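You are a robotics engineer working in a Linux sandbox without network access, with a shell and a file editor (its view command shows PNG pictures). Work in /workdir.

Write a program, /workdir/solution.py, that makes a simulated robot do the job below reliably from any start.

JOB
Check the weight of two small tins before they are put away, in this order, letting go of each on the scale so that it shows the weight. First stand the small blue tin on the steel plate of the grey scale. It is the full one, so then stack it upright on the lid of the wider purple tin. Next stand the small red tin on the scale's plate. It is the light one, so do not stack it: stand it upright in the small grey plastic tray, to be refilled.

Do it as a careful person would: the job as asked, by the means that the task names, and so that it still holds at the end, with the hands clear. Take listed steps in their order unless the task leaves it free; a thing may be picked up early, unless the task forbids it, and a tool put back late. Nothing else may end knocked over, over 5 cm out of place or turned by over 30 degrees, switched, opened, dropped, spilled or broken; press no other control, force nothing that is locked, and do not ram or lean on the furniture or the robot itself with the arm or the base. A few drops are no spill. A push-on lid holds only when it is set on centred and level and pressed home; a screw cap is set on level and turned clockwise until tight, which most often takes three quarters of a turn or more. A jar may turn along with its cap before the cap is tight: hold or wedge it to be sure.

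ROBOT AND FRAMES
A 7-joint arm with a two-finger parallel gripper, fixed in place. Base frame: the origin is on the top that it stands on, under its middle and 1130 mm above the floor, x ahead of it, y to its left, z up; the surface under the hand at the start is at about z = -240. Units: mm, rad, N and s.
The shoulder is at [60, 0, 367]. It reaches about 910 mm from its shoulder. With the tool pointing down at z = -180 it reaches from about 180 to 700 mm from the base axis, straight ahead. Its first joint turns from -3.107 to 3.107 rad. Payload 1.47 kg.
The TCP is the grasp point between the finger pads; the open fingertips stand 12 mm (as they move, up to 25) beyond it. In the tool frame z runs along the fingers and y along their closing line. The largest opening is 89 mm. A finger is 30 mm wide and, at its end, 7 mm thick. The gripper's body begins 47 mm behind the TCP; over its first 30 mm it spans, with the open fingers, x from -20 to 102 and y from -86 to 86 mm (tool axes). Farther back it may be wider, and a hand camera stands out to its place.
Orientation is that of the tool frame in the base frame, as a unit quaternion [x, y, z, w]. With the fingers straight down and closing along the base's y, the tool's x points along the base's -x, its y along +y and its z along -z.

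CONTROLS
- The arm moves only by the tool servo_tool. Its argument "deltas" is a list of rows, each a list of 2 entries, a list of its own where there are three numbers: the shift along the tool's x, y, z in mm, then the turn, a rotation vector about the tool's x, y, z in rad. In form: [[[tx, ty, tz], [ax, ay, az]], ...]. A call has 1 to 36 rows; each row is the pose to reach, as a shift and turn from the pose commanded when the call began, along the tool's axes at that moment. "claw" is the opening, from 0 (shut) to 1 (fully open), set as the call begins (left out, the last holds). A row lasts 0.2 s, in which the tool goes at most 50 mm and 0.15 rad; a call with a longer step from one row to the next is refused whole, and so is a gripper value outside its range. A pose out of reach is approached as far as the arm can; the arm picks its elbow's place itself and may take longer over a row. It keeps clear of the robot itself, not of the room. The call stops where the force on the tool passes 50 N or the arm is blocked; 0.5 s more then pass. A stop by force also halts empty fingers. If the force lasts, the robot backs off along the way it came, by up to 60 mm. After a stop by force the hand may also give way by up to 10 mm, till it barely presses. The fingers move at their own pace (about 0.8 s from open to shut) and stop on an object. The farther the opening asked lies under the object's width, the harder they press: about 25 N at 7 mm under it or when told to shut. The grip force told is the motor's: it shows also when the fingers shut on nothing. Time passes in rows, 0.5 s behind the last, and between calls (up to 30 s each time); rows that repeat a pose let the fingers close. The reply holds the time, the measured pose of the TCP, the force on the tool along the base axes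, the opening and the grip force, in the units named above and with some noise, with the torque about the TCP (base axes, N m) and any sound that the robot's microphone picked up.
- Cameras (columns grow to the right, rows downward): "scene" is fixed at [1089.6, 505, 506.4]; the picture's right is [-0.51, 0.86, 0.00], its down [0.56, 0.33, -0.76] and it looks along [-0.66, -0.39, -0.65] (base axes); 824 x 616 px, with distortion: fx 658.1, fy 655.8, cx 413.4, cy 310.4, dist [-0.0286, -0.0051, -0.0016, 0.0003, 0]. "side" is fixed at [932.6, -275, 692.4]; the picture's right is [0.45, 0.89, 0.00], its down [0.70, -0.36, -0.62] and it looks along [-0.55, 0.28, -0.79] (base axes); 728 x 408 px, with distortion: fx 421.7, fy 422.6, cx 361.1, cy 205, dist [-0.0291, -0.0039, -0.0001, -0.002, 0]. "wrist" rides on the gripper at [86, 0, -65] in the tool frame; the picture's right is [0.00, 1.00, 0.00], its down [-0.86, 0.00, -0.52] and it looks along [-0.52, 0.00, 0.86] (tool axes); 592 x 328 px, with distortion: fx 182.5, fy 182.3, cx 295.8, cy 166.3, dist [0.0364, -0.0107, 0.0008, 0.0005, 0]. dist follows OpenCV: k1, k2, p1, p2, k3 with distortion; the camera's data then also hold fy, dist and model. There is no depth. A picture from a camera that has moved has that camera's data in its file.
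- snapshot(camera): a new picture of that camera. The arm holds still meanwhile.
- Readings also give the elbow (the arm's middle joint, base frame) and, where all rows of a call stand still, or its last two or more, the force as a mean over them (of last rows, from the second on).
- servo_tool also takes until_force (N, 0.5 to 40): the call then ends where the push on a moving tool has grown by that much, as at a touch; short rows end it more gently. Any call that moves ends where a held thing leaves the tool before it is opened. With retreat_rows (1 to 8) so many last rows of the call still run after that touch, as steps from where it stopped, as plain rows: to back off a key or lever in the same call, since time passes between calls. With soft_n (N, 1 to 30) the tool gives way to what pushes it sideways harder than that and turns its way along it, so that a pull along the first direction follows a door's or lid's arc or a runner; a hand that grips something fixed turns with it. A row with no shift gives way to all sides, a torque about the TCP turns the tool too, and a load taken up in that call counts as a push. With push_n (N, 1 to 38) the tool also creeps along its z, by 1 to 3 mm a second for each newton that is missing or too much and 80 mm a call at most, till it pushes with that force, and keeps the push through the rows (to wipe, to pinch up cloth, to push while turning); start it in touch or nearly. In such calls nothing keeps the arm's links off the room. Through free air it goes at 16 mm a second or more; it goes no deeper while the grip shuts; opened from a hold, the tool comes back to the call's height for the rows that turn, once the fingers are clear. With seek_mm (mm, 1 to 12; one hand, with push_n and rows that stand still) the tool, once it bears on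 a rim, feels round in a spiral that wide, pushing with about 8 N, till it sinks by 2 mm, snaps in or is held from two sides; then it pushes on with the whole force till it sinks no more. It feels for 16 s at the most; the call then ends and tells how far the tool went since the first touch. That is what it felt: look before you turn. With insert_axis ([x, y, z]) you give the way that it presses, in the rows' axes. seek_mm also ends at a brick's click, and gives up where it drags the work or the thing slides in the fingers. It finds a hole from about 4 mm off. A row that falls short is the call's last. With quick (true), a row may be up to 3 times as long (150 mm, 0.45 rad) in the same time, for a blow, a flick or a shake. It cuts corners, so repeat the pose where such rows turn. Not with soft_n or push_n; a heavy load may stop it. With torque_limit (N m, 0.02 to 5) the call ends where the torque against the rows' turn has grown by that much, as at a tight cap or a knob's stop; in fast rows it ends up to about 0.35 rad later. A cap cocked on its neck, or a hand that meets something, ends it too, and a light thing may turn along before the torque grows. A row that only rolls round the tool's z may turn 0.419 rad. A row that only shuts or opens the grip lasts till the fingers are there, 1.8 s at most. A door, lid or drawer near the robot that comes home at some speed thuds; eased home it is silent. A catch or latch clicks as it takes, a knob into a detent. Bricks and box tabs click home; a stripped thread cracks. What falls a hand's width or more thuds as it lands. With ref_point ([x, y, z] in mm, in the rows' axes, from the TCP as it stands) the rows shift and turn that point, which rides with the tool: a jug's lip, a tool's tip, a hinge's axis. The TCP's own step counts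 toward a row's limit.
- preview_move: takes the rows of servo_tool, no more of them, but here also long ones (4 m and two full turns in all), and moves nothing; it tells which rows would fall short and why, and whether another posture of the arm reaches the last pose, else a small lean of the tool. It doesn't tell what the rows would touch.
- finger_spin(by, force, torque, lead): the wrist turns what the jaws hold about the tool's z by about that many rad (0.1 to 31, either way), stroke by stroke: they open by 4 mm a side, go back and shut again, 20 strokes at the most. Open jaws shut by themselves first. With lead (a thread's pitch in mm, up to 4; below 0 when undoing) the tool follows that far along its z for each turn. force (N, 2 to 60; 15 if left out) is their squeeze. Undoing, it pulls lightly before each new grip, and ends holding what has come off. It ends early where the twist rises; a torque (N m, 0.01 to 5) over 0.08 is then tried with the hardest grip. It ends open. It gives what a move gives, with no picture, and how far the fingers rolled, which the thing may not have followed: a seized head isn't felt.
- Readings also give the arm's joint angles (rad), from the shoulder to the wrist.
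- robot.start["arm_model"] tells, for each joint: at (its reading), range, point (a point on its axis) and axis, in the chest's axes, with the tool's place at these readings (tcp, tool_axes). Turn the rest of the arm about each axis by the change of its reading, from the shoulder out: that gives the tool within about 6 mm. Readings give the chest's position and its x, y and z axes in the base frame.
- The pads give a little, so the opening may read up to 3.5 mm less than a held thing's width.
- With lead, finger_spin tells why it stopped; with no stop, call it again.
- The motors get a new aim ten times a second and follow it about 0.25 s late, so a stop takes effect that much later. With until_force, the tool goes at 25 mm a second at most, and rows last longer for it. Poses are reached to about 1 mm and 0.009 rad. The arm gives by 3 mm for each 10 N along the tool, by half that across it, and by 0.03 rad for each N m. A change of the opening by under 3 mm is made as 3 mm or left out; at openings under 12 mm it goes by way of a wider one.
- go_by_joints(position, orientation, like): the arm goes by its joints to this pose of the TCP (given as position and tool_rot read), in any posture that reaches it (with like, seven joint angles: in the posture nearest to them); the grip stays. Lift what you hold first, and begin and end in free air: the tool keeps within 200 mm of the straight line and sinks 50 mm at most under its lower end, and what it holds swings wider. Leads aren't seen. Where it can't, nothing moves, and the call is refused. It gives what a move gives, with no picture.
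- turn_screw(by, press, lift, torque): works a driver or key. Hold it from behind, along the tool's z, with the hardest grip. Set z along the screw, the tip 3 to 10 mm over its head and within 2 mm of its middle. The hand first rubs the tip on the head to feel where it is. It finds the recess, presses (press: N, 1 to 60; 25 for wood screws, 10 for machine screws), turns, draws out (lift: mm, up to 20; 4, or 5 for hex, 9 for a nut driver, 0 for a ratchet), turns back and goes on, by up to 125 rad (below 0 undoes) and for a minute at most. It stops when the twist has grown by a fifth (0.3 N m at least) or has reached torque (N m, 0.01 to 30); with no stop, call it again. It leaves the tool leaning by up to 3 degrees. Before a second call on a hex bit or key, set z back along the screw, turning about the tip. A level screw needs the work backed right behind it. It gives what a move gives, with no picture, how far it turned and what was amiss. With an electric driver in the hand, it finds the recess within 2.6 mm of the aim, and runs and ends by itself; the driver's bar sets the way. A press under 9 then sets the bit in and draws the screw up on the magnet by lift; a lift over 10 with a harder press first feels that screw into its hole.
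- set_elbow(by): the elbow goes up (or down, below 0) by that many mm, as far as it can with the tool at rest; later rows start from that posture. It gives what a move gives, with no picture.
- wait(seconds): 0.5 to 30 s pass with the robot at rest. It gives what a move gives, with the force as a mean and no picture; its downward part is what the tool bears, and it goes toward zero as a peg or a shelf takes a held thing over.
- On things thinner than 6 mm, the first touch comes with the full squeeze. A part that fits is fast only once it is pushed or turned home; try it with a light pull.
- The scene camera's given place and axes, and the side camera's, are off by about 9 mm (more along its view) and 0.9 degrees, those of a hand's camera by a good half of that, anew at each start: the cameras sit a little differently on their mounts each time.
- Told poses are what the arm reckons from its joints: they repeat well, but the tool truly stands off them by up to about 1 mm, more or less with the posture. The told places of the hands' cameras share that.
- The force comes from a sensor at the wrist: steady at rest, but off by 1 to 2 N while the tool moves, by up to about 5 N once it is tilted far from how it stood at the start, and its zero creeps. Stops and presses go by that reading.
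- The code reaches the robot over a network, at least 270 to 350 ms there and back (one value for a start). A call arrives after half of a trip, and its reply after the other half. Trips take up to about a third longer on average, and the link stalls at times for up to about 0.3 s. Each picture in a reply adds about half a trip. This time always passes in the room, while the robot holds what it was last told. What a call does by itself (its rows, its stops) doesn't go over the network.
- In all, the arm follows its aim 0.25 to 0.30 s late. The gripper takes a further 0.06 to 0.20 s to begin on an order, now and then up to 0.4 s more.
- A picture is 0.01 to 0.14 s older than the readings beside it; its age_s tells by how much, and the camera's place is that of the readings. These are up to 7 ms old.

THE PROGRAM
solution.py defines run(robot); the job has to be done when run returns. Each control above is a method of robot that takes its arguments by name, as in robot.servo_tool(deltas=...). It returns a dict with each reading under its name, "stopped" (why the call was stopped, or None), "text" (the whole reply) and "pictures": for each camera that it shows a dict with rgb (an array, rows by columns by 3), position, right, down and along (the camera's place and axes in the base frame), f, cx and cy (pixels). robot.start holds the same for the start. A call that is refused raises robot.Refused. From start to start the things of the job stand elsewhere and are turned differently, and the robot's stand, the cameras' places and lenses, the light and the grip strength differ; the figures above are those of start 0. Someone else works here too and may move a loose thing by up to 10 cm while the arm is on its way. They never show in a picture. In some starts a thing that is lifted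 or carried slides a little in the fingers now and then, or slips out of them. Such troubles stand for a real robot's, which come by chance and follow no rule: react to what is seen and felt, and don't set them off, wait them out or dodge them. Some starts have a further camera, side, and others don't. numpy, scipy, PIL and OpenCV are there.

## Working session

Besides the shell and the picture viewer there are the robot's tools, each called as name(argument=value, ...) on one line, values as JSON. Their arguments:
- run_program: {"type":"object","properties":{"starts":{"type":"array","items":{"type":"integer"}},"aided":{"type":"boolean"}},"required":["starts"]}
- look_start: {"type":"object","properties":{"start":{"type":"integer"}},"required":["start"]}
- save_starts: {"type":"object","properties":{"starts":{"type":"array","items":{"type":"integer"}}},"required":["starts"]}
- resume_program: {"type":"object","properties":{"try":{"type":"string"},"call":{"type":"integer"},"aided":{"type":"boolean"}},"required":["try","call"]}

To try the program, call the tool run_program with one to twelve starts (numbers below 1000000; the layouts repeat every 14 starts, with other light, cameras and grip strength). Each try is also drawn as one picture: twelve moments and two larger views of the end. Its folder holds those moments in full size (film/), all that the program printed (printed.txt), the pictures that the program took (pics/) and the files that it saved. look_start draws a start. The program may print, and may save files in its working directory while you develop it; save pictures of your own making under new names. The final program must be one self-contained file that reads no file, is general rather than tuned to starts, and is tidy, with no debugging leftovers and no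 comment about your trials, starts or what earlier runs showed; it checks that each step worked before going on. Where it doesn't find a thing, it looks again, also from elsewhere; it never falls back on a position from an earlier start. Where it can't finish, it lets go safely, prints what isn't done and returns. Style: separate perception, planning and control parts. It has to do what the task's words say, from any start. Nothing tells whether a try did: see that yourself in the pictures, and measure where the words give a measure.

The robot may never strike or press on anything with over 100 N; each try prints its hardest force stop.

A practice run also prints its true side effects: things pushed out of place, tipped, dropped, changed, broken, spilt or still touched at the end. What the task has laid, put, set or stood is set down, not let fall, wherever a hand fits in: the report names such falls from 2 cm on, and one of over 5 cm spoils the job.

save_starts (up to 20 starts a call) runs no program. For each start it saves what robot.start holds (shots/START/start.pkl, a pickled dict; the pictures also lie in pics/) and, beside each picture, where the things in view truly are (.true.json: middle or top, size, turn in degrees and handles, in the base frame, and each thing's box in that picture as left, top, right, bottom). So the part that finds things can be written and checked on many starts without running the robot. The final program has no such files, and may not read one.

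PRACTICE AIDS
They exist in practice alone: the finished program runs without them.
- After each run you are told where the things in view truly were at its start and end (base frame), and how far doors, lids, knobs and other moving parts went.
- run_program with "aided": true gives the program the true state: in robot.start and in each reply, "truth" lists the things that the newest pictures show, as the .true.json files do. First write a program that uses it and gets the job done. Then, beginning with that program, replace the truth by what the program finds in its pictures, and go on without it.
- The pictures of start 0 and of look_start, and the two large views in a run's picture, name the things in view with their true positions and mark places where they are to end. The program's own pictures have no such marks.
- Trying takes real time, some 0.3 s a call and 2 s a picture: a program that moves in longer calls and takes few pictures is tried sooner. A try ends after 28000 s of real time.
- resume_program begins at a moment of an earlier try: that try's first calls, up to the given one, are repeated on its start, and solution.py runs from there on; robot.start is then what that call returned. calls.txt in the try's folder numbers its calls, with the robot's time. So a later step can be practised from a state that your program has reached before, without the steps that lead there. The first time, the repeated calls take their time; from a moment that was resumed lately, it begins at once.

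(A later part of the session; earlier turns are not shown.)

View /workdir/pics/v1.png

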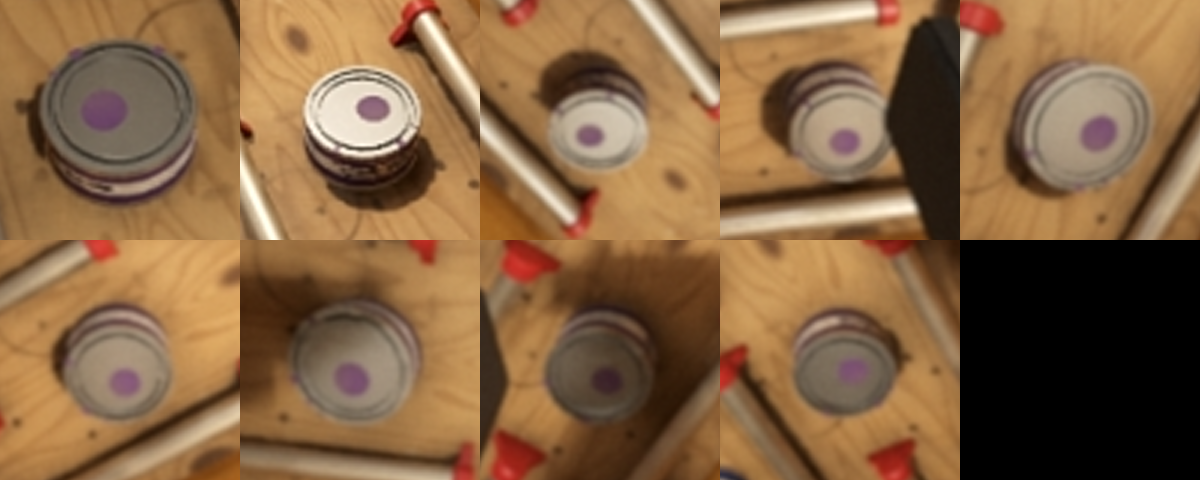

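```bash
cd /workdir && wc -l src/*.py && cat src/a_head.py src/b_view.py
```

```text
  113 src/a_head.py
  255 src/b_view.py
  275 src/c_things.py
   85 src/d_room.py
  109 src/e_eyes.py
  276 src/f_plan.py
   88 src/g_arm.py
  250 src/h_job.py
 1451 total
"""Weigh two tins, stack the blue one on the purple tin and stand the red one in the tray.

Perception  trues the cameras on the grain of the bench, finds the things by their known
            shapes and colours, and maps the obstacles by stereo from the hand camera.
Planning    chooses grips and paths that the arm reaches and that keep clear of that map.
Control     moves, grips and sets down by touch, and checks each step by looking.

Lengths are in mm and angles in rad, in the base frame unless a name says otherwise.
"""
import copy
import itertools
from dataclasses import dataclass, replace

import cv2
import numpy as np
from scipy import ndimage
from scipy.optimize import least_squares
from scipy.spatial.transform import Rotation

UP = np.array([0.0, 0.0, 1.0])
NOMINAL_BENCH = -240.0
FULL_OPENING = 89.0


class Trouble(Exception):
    """A step did not work out; the text says what was seen or felt."""


# ======================================================================================
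# Geometry
# ======================================================================================

def unit(vector):
    return vector / np.maximum(np.linalg.norm(vector, axis=-1, keepdims=True), 1e-9)


def ramp(value, low, high):
    return np.clip((value - low) / (high - low), 0, 1)


def wrap(angle):
    return (angle + np.pi) % (2 * np.pi) - np.pi


def level(angle):
    """Horizontal unit vectors with these headings."""
    return np.stack([np.cos(angle), np.sin(angle), np.zeros(np.shape(angle))], -1)


def turned(vectors):
    """Rotation matrices of rotation vectors."""
    return Rotation.from_rotvec(vectors).as_matrix()


def spun(angles):
    """Rotation matrices about the vertical."""
    return turned(np.multiply.outer(angles, UP))


def flat_distance(a, b):
    return np.linalg.norm((np.asarray(a) - b)[..., :2], axis=-1)


@dataclass
class Frame:
    """An origin, and three axes as columns."""
    centre: np.ndarray
    axes: np.ndarray

    def local(self, points):
        return (points - self.centre) @ self.axes

    def world(self, points):
        return self.centre + points @ self.axes.T

    def within(self, outer):
        """The same, told in another frame."""
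        return replace(self, centre=outer.local(self.centre), axes=outer.axes.T @ self.axes)

    def carried_by(self, outer):
        """The opposite of `within`."""
        return replace(self, centre=outer.world(self.centre), axes=outer.axes @ self.axes)


def tool_frame(reading):
    return Frame(np.array(reading["position"], float), Rotation.from_quat(reading["tool_rot"]).as_matrix())


def box_corners(low, high):
    return np.array(list(itertools.product(*zip(low, high))), float)


def plane_grid(low, high, step, z):
    x, y = np.meshgrid(np.arange(low[0], high[0], step), np.arange(low[1], high[1], step))
    return np.stack([x, y, np.full_like(x, z)], -1).astype(np.float32)


def ring(count):
    return level(np.arange(count) * 2 * np.pi / count)


def rectangle(length, width, per_side, corner):
    """Points on the straight parts of a level rectangle's outline, and their outward directions."""
    half = np.array([length, width, 0]) / 2
    points, outward = [], []
    for out in ring(4):
        along = np.cross(UP, out)
        run = np.linspace(-1, 1, per_side)[:, None] * (np.abs(along) @ half - corner)
        points.append(out * half + run * along)
        outward.append(np.tile(out, (per_side, 1)))
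    return np.concatenate(points), np.concatenate(outward)


# ======================================================================================
# Perception: pictures
# ======================================================================================

PAINT_HUES = {"red": -0.08, "purple": 0.75, "blue": 2.15, "orange": -1.1}


class View:
    """One picture with its camera.

    `mount` is that camera's shared, correctable mounting error. In a picture of the hand
    camera, `hand` is the tool's frame at that moment.
    """

    def __init__(self, camera, picture, mount):
        self.camera = camera
        self.mount = mount
        self.rgb = np.asarray(picture["rgb"], np.uint8)
        self.matrix = np.array([[picture["f"], 0, picture["cx"]],
                                [0, picture.get("fy", picture["f"]), picture["cy"]], [0, 0, 1]], float)
        self.dist = np.array(picture.get("dist", np.zeros(5)), float)
        axes = Rotation.from_matrix([picture[k] for k in ("right", "down", "along")]).as_matrix().T
        self.told = Frame(np.array(picture["position"], float), axes)
        self.valid = np.ones(self.rgb.shape[:2], np.uint8)
        self.hand = None
        self._cues = {}

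    def placed(self, mount=None):
        """The camera's place, and its axes as rows."""
        mount = self.mount if mount is None else mount
        return self.told.world(mount[:3]), turned(mount[3:]) @ self.told.axes.T

    def project(self, points):
        origin, axes = (a.astype(np.float32) for a in self.placed())
        local = (np.asarray(points, np.float32) - origin) @ axes.T
        depth = np.maximum(local[..., 2], 1e-3)
        x, y = np.clip(local[..., 0] / depth, -2.2, 2.2), np.clip(local[..., 1] / depth, -2.2, 2.2)
        k1, k2, p1, p2, k3 = self.dist.tolist()
        (fx, _, cx), (_, fy, cy), _ = self.matrix.tolist()
        r2 = np.minimum(x * x + y * y, 4.0)
        gain = 1 + r2 * (k1 + r2 * (k2 + r2 * k3)) + 2 * (p1 * y + p2 * x)
        return np.stack([(x * gain + p2 * r2) * fx + cx, (y * gain + p1 * r2) * fy + cy], -1)

    def local_rays(self, pixels):
        flat = cv2.undistortPoints(np.asarray(pixels, float).reshape(-1, 1, 2), self.matrix, self.dist)
        return np.c_[flat[:, 0], np.ones(len(flat))]

    def sample(self, image, points):
        """Values of an image at a 2-D array of points, and which of those points are in view."""
        pixels = self.project(points)
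        return (cv2.remap(image, pixels, None, cv2.INTER_LINEAR),
                cv2.remap(self.valid, pixels, None, cv2.INTER_NEAREST))

    def hide(self, points, grow):
        """Leave out the part of the picture that a convex body covers."""
        hull = cv2.convexHull(self.project(points)).astype(np.int32)
        cv2.fillConvexPoly(self.valid, hull, 0)
        cv2.polylines(self.valid, [hull], True, 0, 2 * grow)

    def cue(self, name):
        """Log colours ("log"), their least ("pale"), its "edges", or the fit to a paint, "grey" or "other"."""
        if name not in self._cues:
            self._cues[name] = self._make_cue(name).astype(np.float32)
        return self._cues[name]

    def _make_cue(self, name):
        if name == "log":
            return np.log(cv2.GaussianBlur(self.rgb.astype(np.float32), (0, 0), 0.6) + 10)
        if name == "other":
            return 1 - self.cue("grey")
        if name == "edges":
            slope = np.hypot(*np.gradient(self.cue("pale")))
            return cv2.GaussianBlur(slope / (slope + 0.08), (0, 0), 1.2)
        log = self.cue("log")
        if name == "pale":
            return log.min(-1)
        chroma = (log[..., 0] - log[..., 1]) + 1j * (log[..., 2] - log[..., 1])
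        if name == "grey":
            return ramp(np.abs(chroma - (0.06 - 0.09j)), 0.36, 0.18)
        towards = (chroma - (0.04 - 0.06j)) * np.exp(-1j * PAINT_HUES[name])
        strength = towards.real - 1.8 * np.abs(towards.imag)
        return ramp(strength, 0.5, 0.9) if name == "orange" else ramp(strength, 0.0, 0.22)


# ======================================================================================
# Perception: truing the cameras
# ======================================================================================

def grain(view, grid):
    """The fine pattern of the picture laid on the bench, and where it is seen."""
    grey, seen = view.sample(view.cue("log")[..., 1].copy(), grid)
    detail = cv2.GaussianBlur(grey, (0, 0), 0.7) - cv2.GaussianBlur(grey, (0, 0), 4)
    detail /= np.sqrt(cv2.GaussianBlur(detail ** 2, (0, 0), 4)) + 0.01
    return detail, cv2.erode(seen, np.ones((25, 25), np.uint8))


def match_patches(first, second, search, half=11):
    """Rows (x, y, x', y') of patches that two bench patterns have in common."""
    (a, seen_a), (b, seen_b) = first, second
    both = seen_a & seen_b
    edge = half + search
    both[:edge] = both[-edge - 1:] = both[:, :edge] = both[:, -edge - 1:] = 0
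    corners = cv2.goodFeaturesToTrack(a, 110, 0.02, 14, mask=both, blockSize=15) if both.any() else None
    found = []
    for x, y in ([] if corners is None else corners[:, 0].astype(int)):
        score = cv2.matchTemplate(b[y - edge:y + edge + 1, x - edge:x + edge + 1],
                                  a[y - half:y + half + 1, x - half:x + half + 1], cv2.TM_CCOEFF_NORMED)
        _, best, _, (i, j) = cv2.minMaxLoc(score)
        if best > 0.7 and 0 < i < 2 * search and 0 < j < 2 * search:
            near = score[j - 1:j + 2, i - 1:i + 2]
            slope = np.array([near[1, 2] - near[1, 0], near[2, 1] - near[0, 1]]) / 2
            twist = (near[2, 2] + near[0, 0] - near[0, 2] - near[2, 0]) / 4
            bend = np.array([[near[1, 2] + near[1, 0] - 2 * best, twist],
                             [twist, near[2, 1] + near[0, 1] - 2 * best]])
            if np.linalg.eigvalsh(bend)[1] < -0.03:
                dx, dy = np.array([i, j]) - search - np.linalg.solve(bend, slope)
                found.append((x, y, x + dx, y + dy))
    return np.array(found).reshape(-1, 4)


def true_cameras(sweep, others, bench, low, high, step=2.0):
    """Correct the cameras' mounts so that all views agree on the bench; return its height."""
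    views = sweep + others
    mounts = {view.camera: view.mount for view in views}
    slot = {camera: slice(6 * k, 6 * k + 6) for k, camera in enumerate(mounts)}
    spread = np.r_[np.tile([6, 6, 8, 0.01, 0.01, 0.01], len(mounts)), 10]
    told = np.r_[np.zeros(6 * len(mounts)), bench]
    pairs = [(a, b) for a, b in itertools.combinations(range(len(views)), 2)
             if a < len(sweep) and (b >= len(sweep) or b - a <= 3)]

    def gaps(state, matches):
        hits = []
        for view, rays in zip(views, matches[0]):
            origin, axes = view.placed(state[slot[view.camera]])
            rays = rays @ axes
            hits.append(origin[:2] + rays[:, :2] * (state[-1] - origin[2]) / rays[:, 2:])
        hits = np.concatenate(hits)[matches[1]]
        return hits[0::2] - hits[1::2]

    for search, tolerances in ((18, (8, 5, 3, 2, 1.5)), (4, (1.5, 1, 0.7, 0.7))):
        grid = plane_grid(low, high, step, bench)
        patterns = [grain(view, grid) for view in views]
        found = [match_patches(patterns[a], patterns[b], search) for a, b in pairs]
        owner = np.concatenate([np.tile(pair, len(f)) for pair, f in zip(pairs, found)])
        if len(owner) < 200:
            raise Trouble("too little of the bench was seen to true the cameras")
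        points = np.c_[low[:2] + np.concatenate(found).reshape(-1, 2) * step, np.full(len(owner), bench)]
        rays = [view.local_rays(view.project(points[owner == k])) if k in owner else np.zeros((0, 3))
                for k, view in enumerate(views)]
        matches = rays, np.argsort(np.argsort(owner, kind="stable"))
        state = np.r_[np.concatenate(list(mounts.values())), bench]
        for tolerance in tolerances:
            weight = 0.5 / (1 + (np.linalg.norm(gaps(state, matches), axis=1, keepdims=True) / tolerance) ** 2)
            state = least_squares(lambda s: np.r_[(gaps(s, matches) * weight).ravel(), (s - told) / spread],
                                  state, x_scale=spread, max_nfev=3).x
        for camera, mount in mounts.items():
            mount[:] = state[slot[camera]]
        bench = state[-1]
    return bench


# ======================================================================================
# Perception: obstacles by stereo
# ======================================================================================

class DepthMap:
    """The points that one downward view shows, found by sweeping a level plane through its neighbours."""

    WINDOW = (7, 7)
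    PLANES = 96

    def __init__(self, view):
        grey = cv2.GaussianBlur(np.sqrt(view.rgb.mean(2, dtype=np.float32) + 4), (0, 0), 0.6)
        self.grey = cv2.undistort(grey, view.matrix, view.dist)
        valid = cv2.undistort(view.valid * 255, view.matrix, view.dist) // 255
        self.valid = cv2.erode(valid, np.ones(self.WINDOW, np.uint8), borderValue=0)
        self.origin, axes = view.placed()
        self.lens = view.matrix @ axes
        self.points = None

    def sweep(self, others, least_drop=150.0):
        nearness = np.linspace(1 / 2000, 1 / least_drop, self.PLANES)
        scores = np.empty((self.PLANES,) + self.grey.shape, np.float32)
        mean = cv2.blur(self.grey, self.WINDOW)
        spread = cv2.blur(self.grey ** 2, self.WINDOW) - mean ** 2 + 0.004
        for k, near in enumerate(nearness):
            scores[k] = self._agreement(others, near, mean, spread)
        best = scores.argmax(0)

        def plane(shift):
            return np.clip(best + shift, 0, self.PLANES - 1)[None]

        below, peak, above = (np.take_along_axis(scores, plane(shift), 0)[0] for shift in (-1, 0, 1))
        for shift in range(-4, 5):
            np.put_along_axis(scores, plane(shift), 0, 0)
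        fine = best + (above - below) / (2 * (2 * peak - above - below) + 1e-6)
        near = np.interp(fine, np.arange(self.PLANES), nearness)
        rows, columns = np.indices(self.grey.shape)
        rays = np.stack([columns, rows, np.ones_like(rows)], -1) @ np.linalg.inv(self.lens).T
        sure = ((peak > 0.62) & (peak > scores.max(0) + 0.08) & (best < self.PLANES - 1)
                & (self.valid > 0) & (rays[..., 2] < -0.3))
        self.points = np.full(rays.shape, np.nan, np.float32)
        self.points[sure] = self.origin - rays[sure] / (near * rays[..., 2])[sure, None]

    def _agreement(self, others, near, mean, spread):
        """Mean correlation with the other views, were everything 1 / near below the camera."""
        size, unlens = self.grey.shape[::-1], np.linalg.inv(self.lens)
        total, count = np.zeros_like(mean), np.zeros_like(self.valid)
        for other in others:
            warp = other.lens @ (np.eye(3) - np.outer(self.origin - other.origin, near * UP)) @ unlens
            image = cv2.warpPerspective(other.grey, warp, size, flags=cv2.INTER_LINEAR | cv2.WARP_INVERSE_MAP)
            seen = cv2.warpPerspective(other.valid, warp, size, flags=cv2.INTER_NEAREST | cv2.WARP_INVERSE_MAP)
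            its_mean = cv2.blur(image, self.WINDOW)
            its_spread = cv2.blur(image * image, self.WINDOW) - its_mean * its_mean + 0.004
            common = cv2.blur(self.grey * image, self.WINDOW) - mean * its_mean
            cv2.accumulate(common / np.sqrt(spread * its_spread), total, seen)
            count += seen
        return cv2.GaussianBlur((total + 0.2) / (count.astype(np.float32) + 0.6), (5, 5), 1.2)

    def height_behind(self, points):
        """Height of what this view shows in the direction of each point."""
        local = (points - self.origin) @ self.lens.T
        u, v = np.rint(local[:, :2] / np.maximum(local[:, 2:], 1)).astype(int).T
        inside = (u >= 0) & (v >= 0) & (u < self.grey.shape[1]) & (v < self.grey.shape[0]) & (local[:, 2] > 1)
        return np.where(inside, self.points[v * inside, u * inside, 2], np.nan)


def stereo_points(views, bench, low, high):
    """Points on the bench, and points above it on which several views agree."""
    maps = [DepthMap(view) for view in views]
    for this in maps:
        this.sweep(sorted(maps, key=lambda other: np.linalg.norm(other.origin - this.origin))[1:5])
    bare, raised = [], []
    for this in maps:
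        points = this.points[((this.points[..., :2] > low[:2]) & (this.points[..., :2] < high[:2])).all(-1)]
        bare.append(points[np.abs(points[:, 2] - bench) < 4])
        points = points[points[:, 2] > bench + 12]
        gaps = np.array([points[:, 2] - other.height_behind(points) for other in maps if other is not this])
        agree, seen_through = (np.abs(gaps) < 8).sum(0), (gaps > 20).sum(0)
        raised.append(points[(agree >= 2) & (agree > seen_through)])
    return np.concatenate(bare), without_specks(np.concatenate(raised))


def without_specks(points):
    if not len(points):
        return points
    cells = ((points - points.min(0)) // 6).astype(int)
    counts = np.zeros(cells.max(0) + 1, np.int32)
    np.add.at(counts, tuple(cells.T), 1)
    clumps = ndimage.label(counts >= 2, np.ones((3, 3, 3)))[0]
    sizes = np.bincount(clumps.ravel())
    sizes[0] = 0
    return points[sizes[clumps[tuple(cells.T)]] >= 10]
```

```bash
cd /workdir && cat src/c_things.py src/d_room.py
```

```text
# ======================================================================================
# Perception: the things of the job
#
# Each shape tells in its own frame how it looks (`patches`), the room that it takes
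# (`gap`, `outline`) and where a tin may stand on it (`spots`, `holds`). Its origin is
# `lift` above its foot, and a tin stands on it at `seat`. `sure` is the least score at
# which it counts as seen.
# ======================================================================================

@dataclass
class Patch:
    """Points on a shape that should show one cue, and the share of them that does on a true one.

    The cue is a colour, or an edge met when going `across`: any "step" in colour, a "fall"
    from pale to darker, or a dark "line".
    """
    cue: str
    weight: float
    points: np.ndarray
    normals: np.ndarray
    across: np.ndarray = None
    share: float = 1.0


def upward(cue, weight, points, across=None, share=1.0):
    return Patch(cue, weight, points, np.tile(UP, (len(points), 1)), across, share)


def block_gap(points, half_size, top):
    """Signed distance to a block that is centred on the z axis and reaches down without end."""
    beyond = np.concatenate([np.abs(points[..., :2]) - half_size, points[..., 2:] - top], -1)
    return np.linalg.norm(np.maximum(beyond, 0), axis=-1) + np.minimum(beyond.max(-1), 0)


class Tin:
    """A painted tin with a white label and a ringed steel lid. Its frame is at its middle, z to the lid."""

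    headings = (0.0,)

    def __init__(self, colour, radius, height, sure):
        self.name, self.colour, self.radius, self.height, self.sure = f"{colour} tin", colour, radius, height, sure
        self.lift = self.seat = height / 2
        self.spots = self.seat * UP[None]
        few, many, top = ring(16), ring(40), UP * height / 2

        def side(shares, out=few):
            points = np.concatenate([out * (radius - 1) + UP * (share - 0.5) * height for share in shares])
            return points, np.tile(out, (len(shares), 1))

        def lid(out, radii, sunk):
            return np.concatenate([out * r + top - UP * sunk for r in radii])

        self.patches = [
            Patch(colour, 1.0, *side((0.19, 0.74))),
            Patch("grey", 0.5, *side((0.36, 0.58))),
            Patch("fall", 0.6, *side((0.3, 0.645)), np.repeat([-UP, UP], len(few), 0)),
            upward(colour, 0.7, lid(ring(8), (0.14 * radius,), 2), share=0.45),
            upward("grey", 0.7, lid(few, (0.6 * radius, 0.9 * radius), 0)),
            upward("step", 1.0, lid(many, (radius,), 0.7), many),
            upward("line", 0.5, lid(many, (radius - 5, radius - 11.7), 1.0), np.tile(many, (2, 1)))]
        self.outline = np.concatenate([few * radius + top, few * radius, few * radius - top, [top, -top]])
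        disc = plane_grid((-radius, -radius), (radius, radius), 1.7, height / 2 - 1).reshape(-1, 3)
        disc = disc[flat_distance(disc, 0) < radius]
        wall, outward = side(np.linspace(0, 1, 36), ring(100))
        self.skin = np.r_[wall, disc], np.r_[outward, np.tile(UP, (len(disc), 1))]

    def gap(self, local):
        """Signed distance from points in the shape's frame to its surface."""
        beyond = np.stack([flat_distance(local, 0) - self.radius - 1, np.abs(local[..., 2]) - self.height / 2], -1)
        return np.linalg.norm(np.maximum(beyond, 0), axis=-1) + np.minimum(beyond.max(-1), 0)

    def depth_along(self, cosine):
        """How far the tin reaches from its middle in a direction with this cosine to its axis."""
        return self.lift * np.abs(cosine) + self.radius * np.sqrt(np.maximum(1 - cosine ** 2, 0))

    def holds(self, local):
        """Whether a tin whose foot is at this point stands properly on the shape."""
        return flat_distance(local, 0) < 9 and abs(local[2] - self.seat) < 7


class Tray:
    """A grey open tray. Its frame is in the middle of its rim, x along its length."""

    name, colour = "tray", "grey"
    headings, sure = np.radians(np.arange(0, 180, 12)), 0.66
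    lift, seat = 30.0, -26.0
    outer, inner = np.array([152.0, 112.0]), np.array([134.0, 94.0])

    def __init__(self):
        self.spots = np.array([[along, 0, self.seat] for along in (0, -8, 8, -15, 15)])
        inside = [rectangle(142, 102, 5, 14)[0], rectangle(110, 70, 3, 14)[0], rectangle(50, 30, 2, 8)[0]]
        inner, outward = rectangle(*self.inner, 12, 14)
        self.patches = [
            upward("grey", 1.0, np.concatenate(inside)),
            upward("other", 0.7, rectangle(174, 134, 6, 20)[0]),
            upward("fall", 1.2, *rectangle(*self.outer, 12, 20)),
            upward("fall", 0.8, inner, -outward)]
        self.outline = box_corners((*-self.outer / 2, -self.lift), (*self.outer / 2, 0))

    def gap(self, local):
        hollow = np.minimum((self.inner / 2 - 3 - np.abs(local[..., :2])).min(-1), local[..., 2] - self.seat)
        return np.maximum(block_gap(local, self.outer / 2, 0), hollow)

    def holds(self, local):
        return abs(local[0]) < 33 and abs(local[1]) < 13 and abs(local[2] - self.seat) < 8


class Scale:
    """A grey scale. Its frame is in the middle of its plate, with the console and button towards -y."""

    name, colour = "scale", "grey"
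    headings, sure = np.radians(np.arange(0, 360, 10)), 0.77
    lift, seat, plate = 46.0, 0.0, 205.0
    button = np.array([75.0, -130.0, 14.0])

    def __init__(self):
        self.spots = np.concatenate([np.zeros((1, 3)), ring(8) * 18, ring(8) * 34])
        console = np.array([[x, -128, 2] for x in (-95, -55, -15, 25, 100)])
        around = rectangle(264, 264, 6, 30)[0]
        self.patches = [
            upward("grey", 1.0, np.concatenate([rectangle(186, 186, 5, 10)[0], rectangle(90, 90, 2, 20)[0], console])),
            upward("other", 0.7, around[around[:, 1] > -120]),
            upward("orange", 0.4, self.button + ring(4) * 4),
            upward("step", 1.5, *rectangle(self.plate, self.plate, 16, 6))]
        self.outline = box_corners((-110, -150, -self.lift), (110, 110, 0))

    def gap(self, local):
        return np.minimum(block_gap(local - [0, -20, 0], [110, 130], 1), block_gap(local - self.button, [18, 18], 6))

    def holds(self, local):
        return np.abs(local[:2]).max() < 58 and abs(local[2]) < 8


class Bench:
    """Bare spots of the bench, where a tin may be put down to be gripped anew."""

    name, seat, outline = "bench", 0.0, np.zeros((1, 3))

    def __init__(self, spots):
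        self.spots = spots


BLUE, RED, PURPLE = Tin("blue", 36.0, 60.0, 0.52), Tin("red", 36.0, 50.0, 0.56), Tin("purple", 49.5, 50.0, 0.42)
TRAY, SCALE = Tray(), Scale()
SHAPES, CARRIED = (SCALE, TRAY, PURPLE, BLUE, RED), (BLUE, RED)
UPRIGHT = np.radians(9)


@dataclass
class Thing(Frame):
    """A shape at a place, and how well the pictures bear that out."""
    shape: object
    score: float = 0.0

    def gap(self, points):
        return self.shape.gap(self.local(points))

    @property
    def foot(self):
        return self.world(self.shape.outline)[:, 2].min()

    @property
    def top(self):
        return self.world(self.shape.outline)[:, 2].max()

    @property
    def tilt(self):
        return np.arccos(np.clip(self.axes[2, 2], -1, 1))


def by_score(thing):
    return thing.score


def best_of(things):
    return max((thing for thing in things if thing), key=by_score, default=None)


def patch_values(patch, points, across, view):
    """How well the picture shows a patch's cue at these points, and which of them it sees."""
    if patch.across is None:
        return view.sample(view.cue(patch.cue), points)
    image = view.cue("log" if patch.cue == "step" else "pale")
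    (before, seen), (after, also_seen) = view.sample(image, points - across), view.sample(image, points + across)
    if patch.cue == "step":
        change = np.abs(after - before).max(-1)
    elif patch.cue == "fall":
        change = np.maximum(before - after, 0)
    else:
        change = np.maximum(before + after - 2 * view.sample(image, points)[0], 0)
    return change / (change + 0.2), seen & also_seen


def view_scores(shape, centres, axes, view, colours_only=False):
    """How well one view shows the shape at each of these poses, and how much of it, both from 0 to 1."""
    eye = np.einsum("pij,pi->pj", axes, view.placed()[0] - centres)
    distance = np.linalg.norm(eye, axis=1)[:, None]
    span = np.maximum(1.3, 1.2 * distance / view.matrix[0, 0])[..., None]
    turn = axes.transpose(0, 2, 1)
    log_sum = weights = in_view = facing_sum = 1e-6
    for patch in shape.patches:
        if colours_only and patch.across is not None:
            continue
        across = None if patch.across is None else span * (patch.across @ turn)
        values, seen = patch_values(patch, centres[:, None] + patch.points @ turn, across, view)
        facing = ramp((eye @ patch.normals.T - (patch.points * patch.normals).sum(1)) / distance, 0.15, 0.5)
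        count = (facing * seen).sum(1)
        mean = np.minimum((facing * seen * values).sum(1) / (count + 1e-6) / patch.share, 1)
        weight = patch.weight * ramp(count, 0, 4)
        log_sum += weight * np.log(0.03 + mean) + 0.3 * (patch.weight - weight) * np.log(0.5)
        weights += weight + 0.3 * (patch.weight - weight)
        in_view += count
        facing_sum += facing.sum(1)
    return np.exp(log_sum / weights), ramp(in_view / (facing_sum + 1), 0.1, 0.4)


def scores(shape, centres, axes, views, colours_only=False):
    """The views' joint score; a view in which the thing is hidden takes little away."""
    each = np.array([np.multiply(*view_scores(shape, centres, axes, view, colours_only)) for view in views])
    weights = 0.5 ** np.arange(len(views))
    return weights @ np.sort(each, 0)[::-1] / weights.sum()


def climb(thing, rate, spread, rounds=9, count=70):
    """Climb to the pose nearby that rates best. `spread` is the first reach of the shifts and turns tried."""
    random = np.random.default_rng(0)
    for k in range(rounds):
        steps = random.normal(size=(count, 6)) * spread * 0.04 ** (k / (rounds - 1))
        steps[0] = 0
        centres, turns = thing.centre + steps[:, :3], turned(steps[:, 3:]) @ thing.axes
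        values = rate(centres, turns)
        thing = Thing(centres[values.argmax()], turns[values.argmax()], thing.shape, float(values.max()))
    return thing


def refine(thing, views, spread, **effort):
    return climb(thing, lambda centres, axes: scores(thing.shape, centres, axes, views), spread, **effort)


def search(shape, views, centres, turns, spread, keep=5):
    """The best pose of a shape, starting from every pairing of these places and turns."""
    if len(centres) > 200:
        blur = np.ones((25, 25) if shape.colour in PAINT_HUES else (1, 1))
        rows = np.resize(centres, (len(centres) // 200 + 1, 200, 3))
        shown = [np.multiply(*view.sample(cv2.dilate(view.cue(shape.colour), blur), rows)) for view in views]
        centres = centres[np.max(shown, 0).ravel()[:len(centres)] > 0.5]
    if not len(centres):
        return None
    batches = np.array_split(centres, len(centres) // 3000 + 1)
    values = np.block([[scores(shape, batch, np.tile(turn, (len(batch), 1, 1)), views, True) for batch in batches]
                       for turn in turns])
    found = []
    for _ in range(keep):
        which, where = np.unravel_index(values.argmax(), values.shape)
        found.append(refine(Thing(centres[where], turns[which], shape), views, spread, rounds=6, count=50))
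        alike = np.einsum("tij,ij->t", turns, turns[which]) > 2.0
        values[np.ix_(alike, np.linalg.norm(centres - centres[where], axis=1) < 22)] = -1
    return refine(best_of(found), views, np.asarray(spread) / 2)


def find_standing(shape, views, low, high, support):
    """The best pose of a shape that stands upright at a support's height, within a region."""
    is_tin = isinstance(shape, Tin)
    step = 6.0 if is_tin else 12.0
    centres = plane_grid(low, high, step, support + shape.lift).reshape(-1, 3).astype(float)
    return search(shape, views, centres, spun(np.array(shape.headings)), [step / 2, step / 2, 0, 0, 0, 0 if is_tin else 0.07])


def find_fallen(shape, views, low, high, support):
    """The best pose of a tin that leans, lies or stands on its head at a support's height."""
    turns = turned(np.concatenate([ring(8) * 0.5, ring(12) * 1.0, ring(16) * np.pi / 2, ring(1) * np.pi]))
    centres = plane_grid(low, high, 7.0, support + shape.radius).reshape(-1, 3).astype(float)
    return search(shape, views, centres, turns, [4, 4, 6, 0.15, 0.15, 0.15], keep=10)


# ======================================================================================
# Perception: the room
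# ======================================================================================

class Room:
    """What stands on the bench: the things of the job, and a distance field of all the rest."""

    LOW, HIGH = np.array([-100.0, -760.0, 0.0]), np.array([1000.0, 860.0, 0.0])
    CELL, LAYERS, RANGE = 5.0, 100, 16

    def __init__(self, bench, bare, raised, things):
        self.bench, self.points = bench, raised
        self.things, self._field = {thing.shape: thing for thing in things}, None
        for thing in things:
            self._claim_points(thing)
        self.open_places = self._open_places(bare)

    def note(self, thing):
        """Record where a thing is. If it already stood there in the survey, the points there are its own."""
        self.things[thing.shape] = thing
        on_top = self.points[np.abs(self.points[:, 2] - thing.top) < 6]
        if (thing.gap(on_top) < 4).sum() > 60:
            self._claim_points(thing)

    def gaps(self, points, without=()):
        """Distance from each point to the nearest obstacle, not counting the shapes named."""
        if self._field is None:
            self._field = self._distance_field()
        cells = np.moveaxis(self._cells(points), -1, 0)
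        gaps = ndimage.map_coordinates(self._field, cells, order=1, mode="nearest")
        gaps += np.minimum(points[..., 2] - self.bench, 0)
        for shape, thing in self.things.items():
            if shape not in without:
                gaps = np.minimum(gaps, thing.gap(points))
        return gaps

    def supports(self, shape, low, high):
        """Where a shape may stand within a region, as (low corner, high corner, height); the bench comes first."""
        supports = [(low, high, self.bench)]
        for thing in (self.things[other] for other in (TRAY, SCALE, PURPLE) if shape in CARRIED):
            outline = thing.world(thing.shape.outline)
            supports.append((np.maximum(low, outline.min(0)), np.minimum(high, outline.max(0)), thing.centre[2] + thing.shape.seat))
        return supports

    def carrier(self, tin):
        """The shape on which a tin stands upright, if any."""
        foot = tin.centre - tin.shape.lift * UP
        for shape in (TRAY, SCALE, PURPLE):
            if tin.tilt < UPRIGHT and shape.holds(self.things[shape].local(foot)):
                return shape
        return None

    def _claim_points(self, thing):
        sunk = self.points * [1, 1, 0] + (thing.foot + 1) * UP
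        own = (thing.gap(sunk) < 30) & (self.points[:, 2] < thing.top + 25)
        self.points, self._field = self.points[~own], None

    def _cells(self, points):
        return (points - self.LOW - self.bench * UP)[..., [2, 0, 1]] / self.CELL

    def _layers(self, points):
        """The highest layer that holds a point, for each cell of the bench; -1 where there is none."""
        layer, row, column = np.rint(self._cells(points)).astype(int).T
        layers = np.full(((self.HIGH - self.LOW)[:2] / self.CELL + 1).astype(int), -1)
        np.maximum.at(layers, (row, column), layer)
        return layers

    def _distance_field(self):
        """Everything under a seen point counts as solid."""
        heights = np.maximum(self._layers(self.points), 0)
        flat = np.array([cv2.distanceTransform(np.uint8(heights < k), cv2.DIST_L2, 5) for k in range(self.LAYERS)])
        flat = np.minimum(flat, self.RANGE)
        field = flat.copy()
        for rise in range(1, self.RANGE):
            np.minimum(field[rise:], np.sqrt(flat[:-rise] ** 2 + rise ** 2), out=field[rise:])
        return field * self.CELL

    def _open_places(self, bare):
        """Places with bare bench all round them, counting that under the tins that are carried away."""
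        under = [self.things[shape].world(shape.skin[0] * 1.3) for shape in CARRIED]
        seen = cv2.morphologyEx(np.uint8(self._layers(np.concatenate([bare, *under])) >= 0), cv2.MORPH_CLOSE, np.ones((7, 7)))
        cells = np.argwhere(cv2.distanceTransform(seen, cv2.DIST_L2, 5)[::6, ::6] * self.CELL > 55) * 6
        return self.LOW + np.c_[cells * self.CELL, np.full(len(cells), self.bench)]
```

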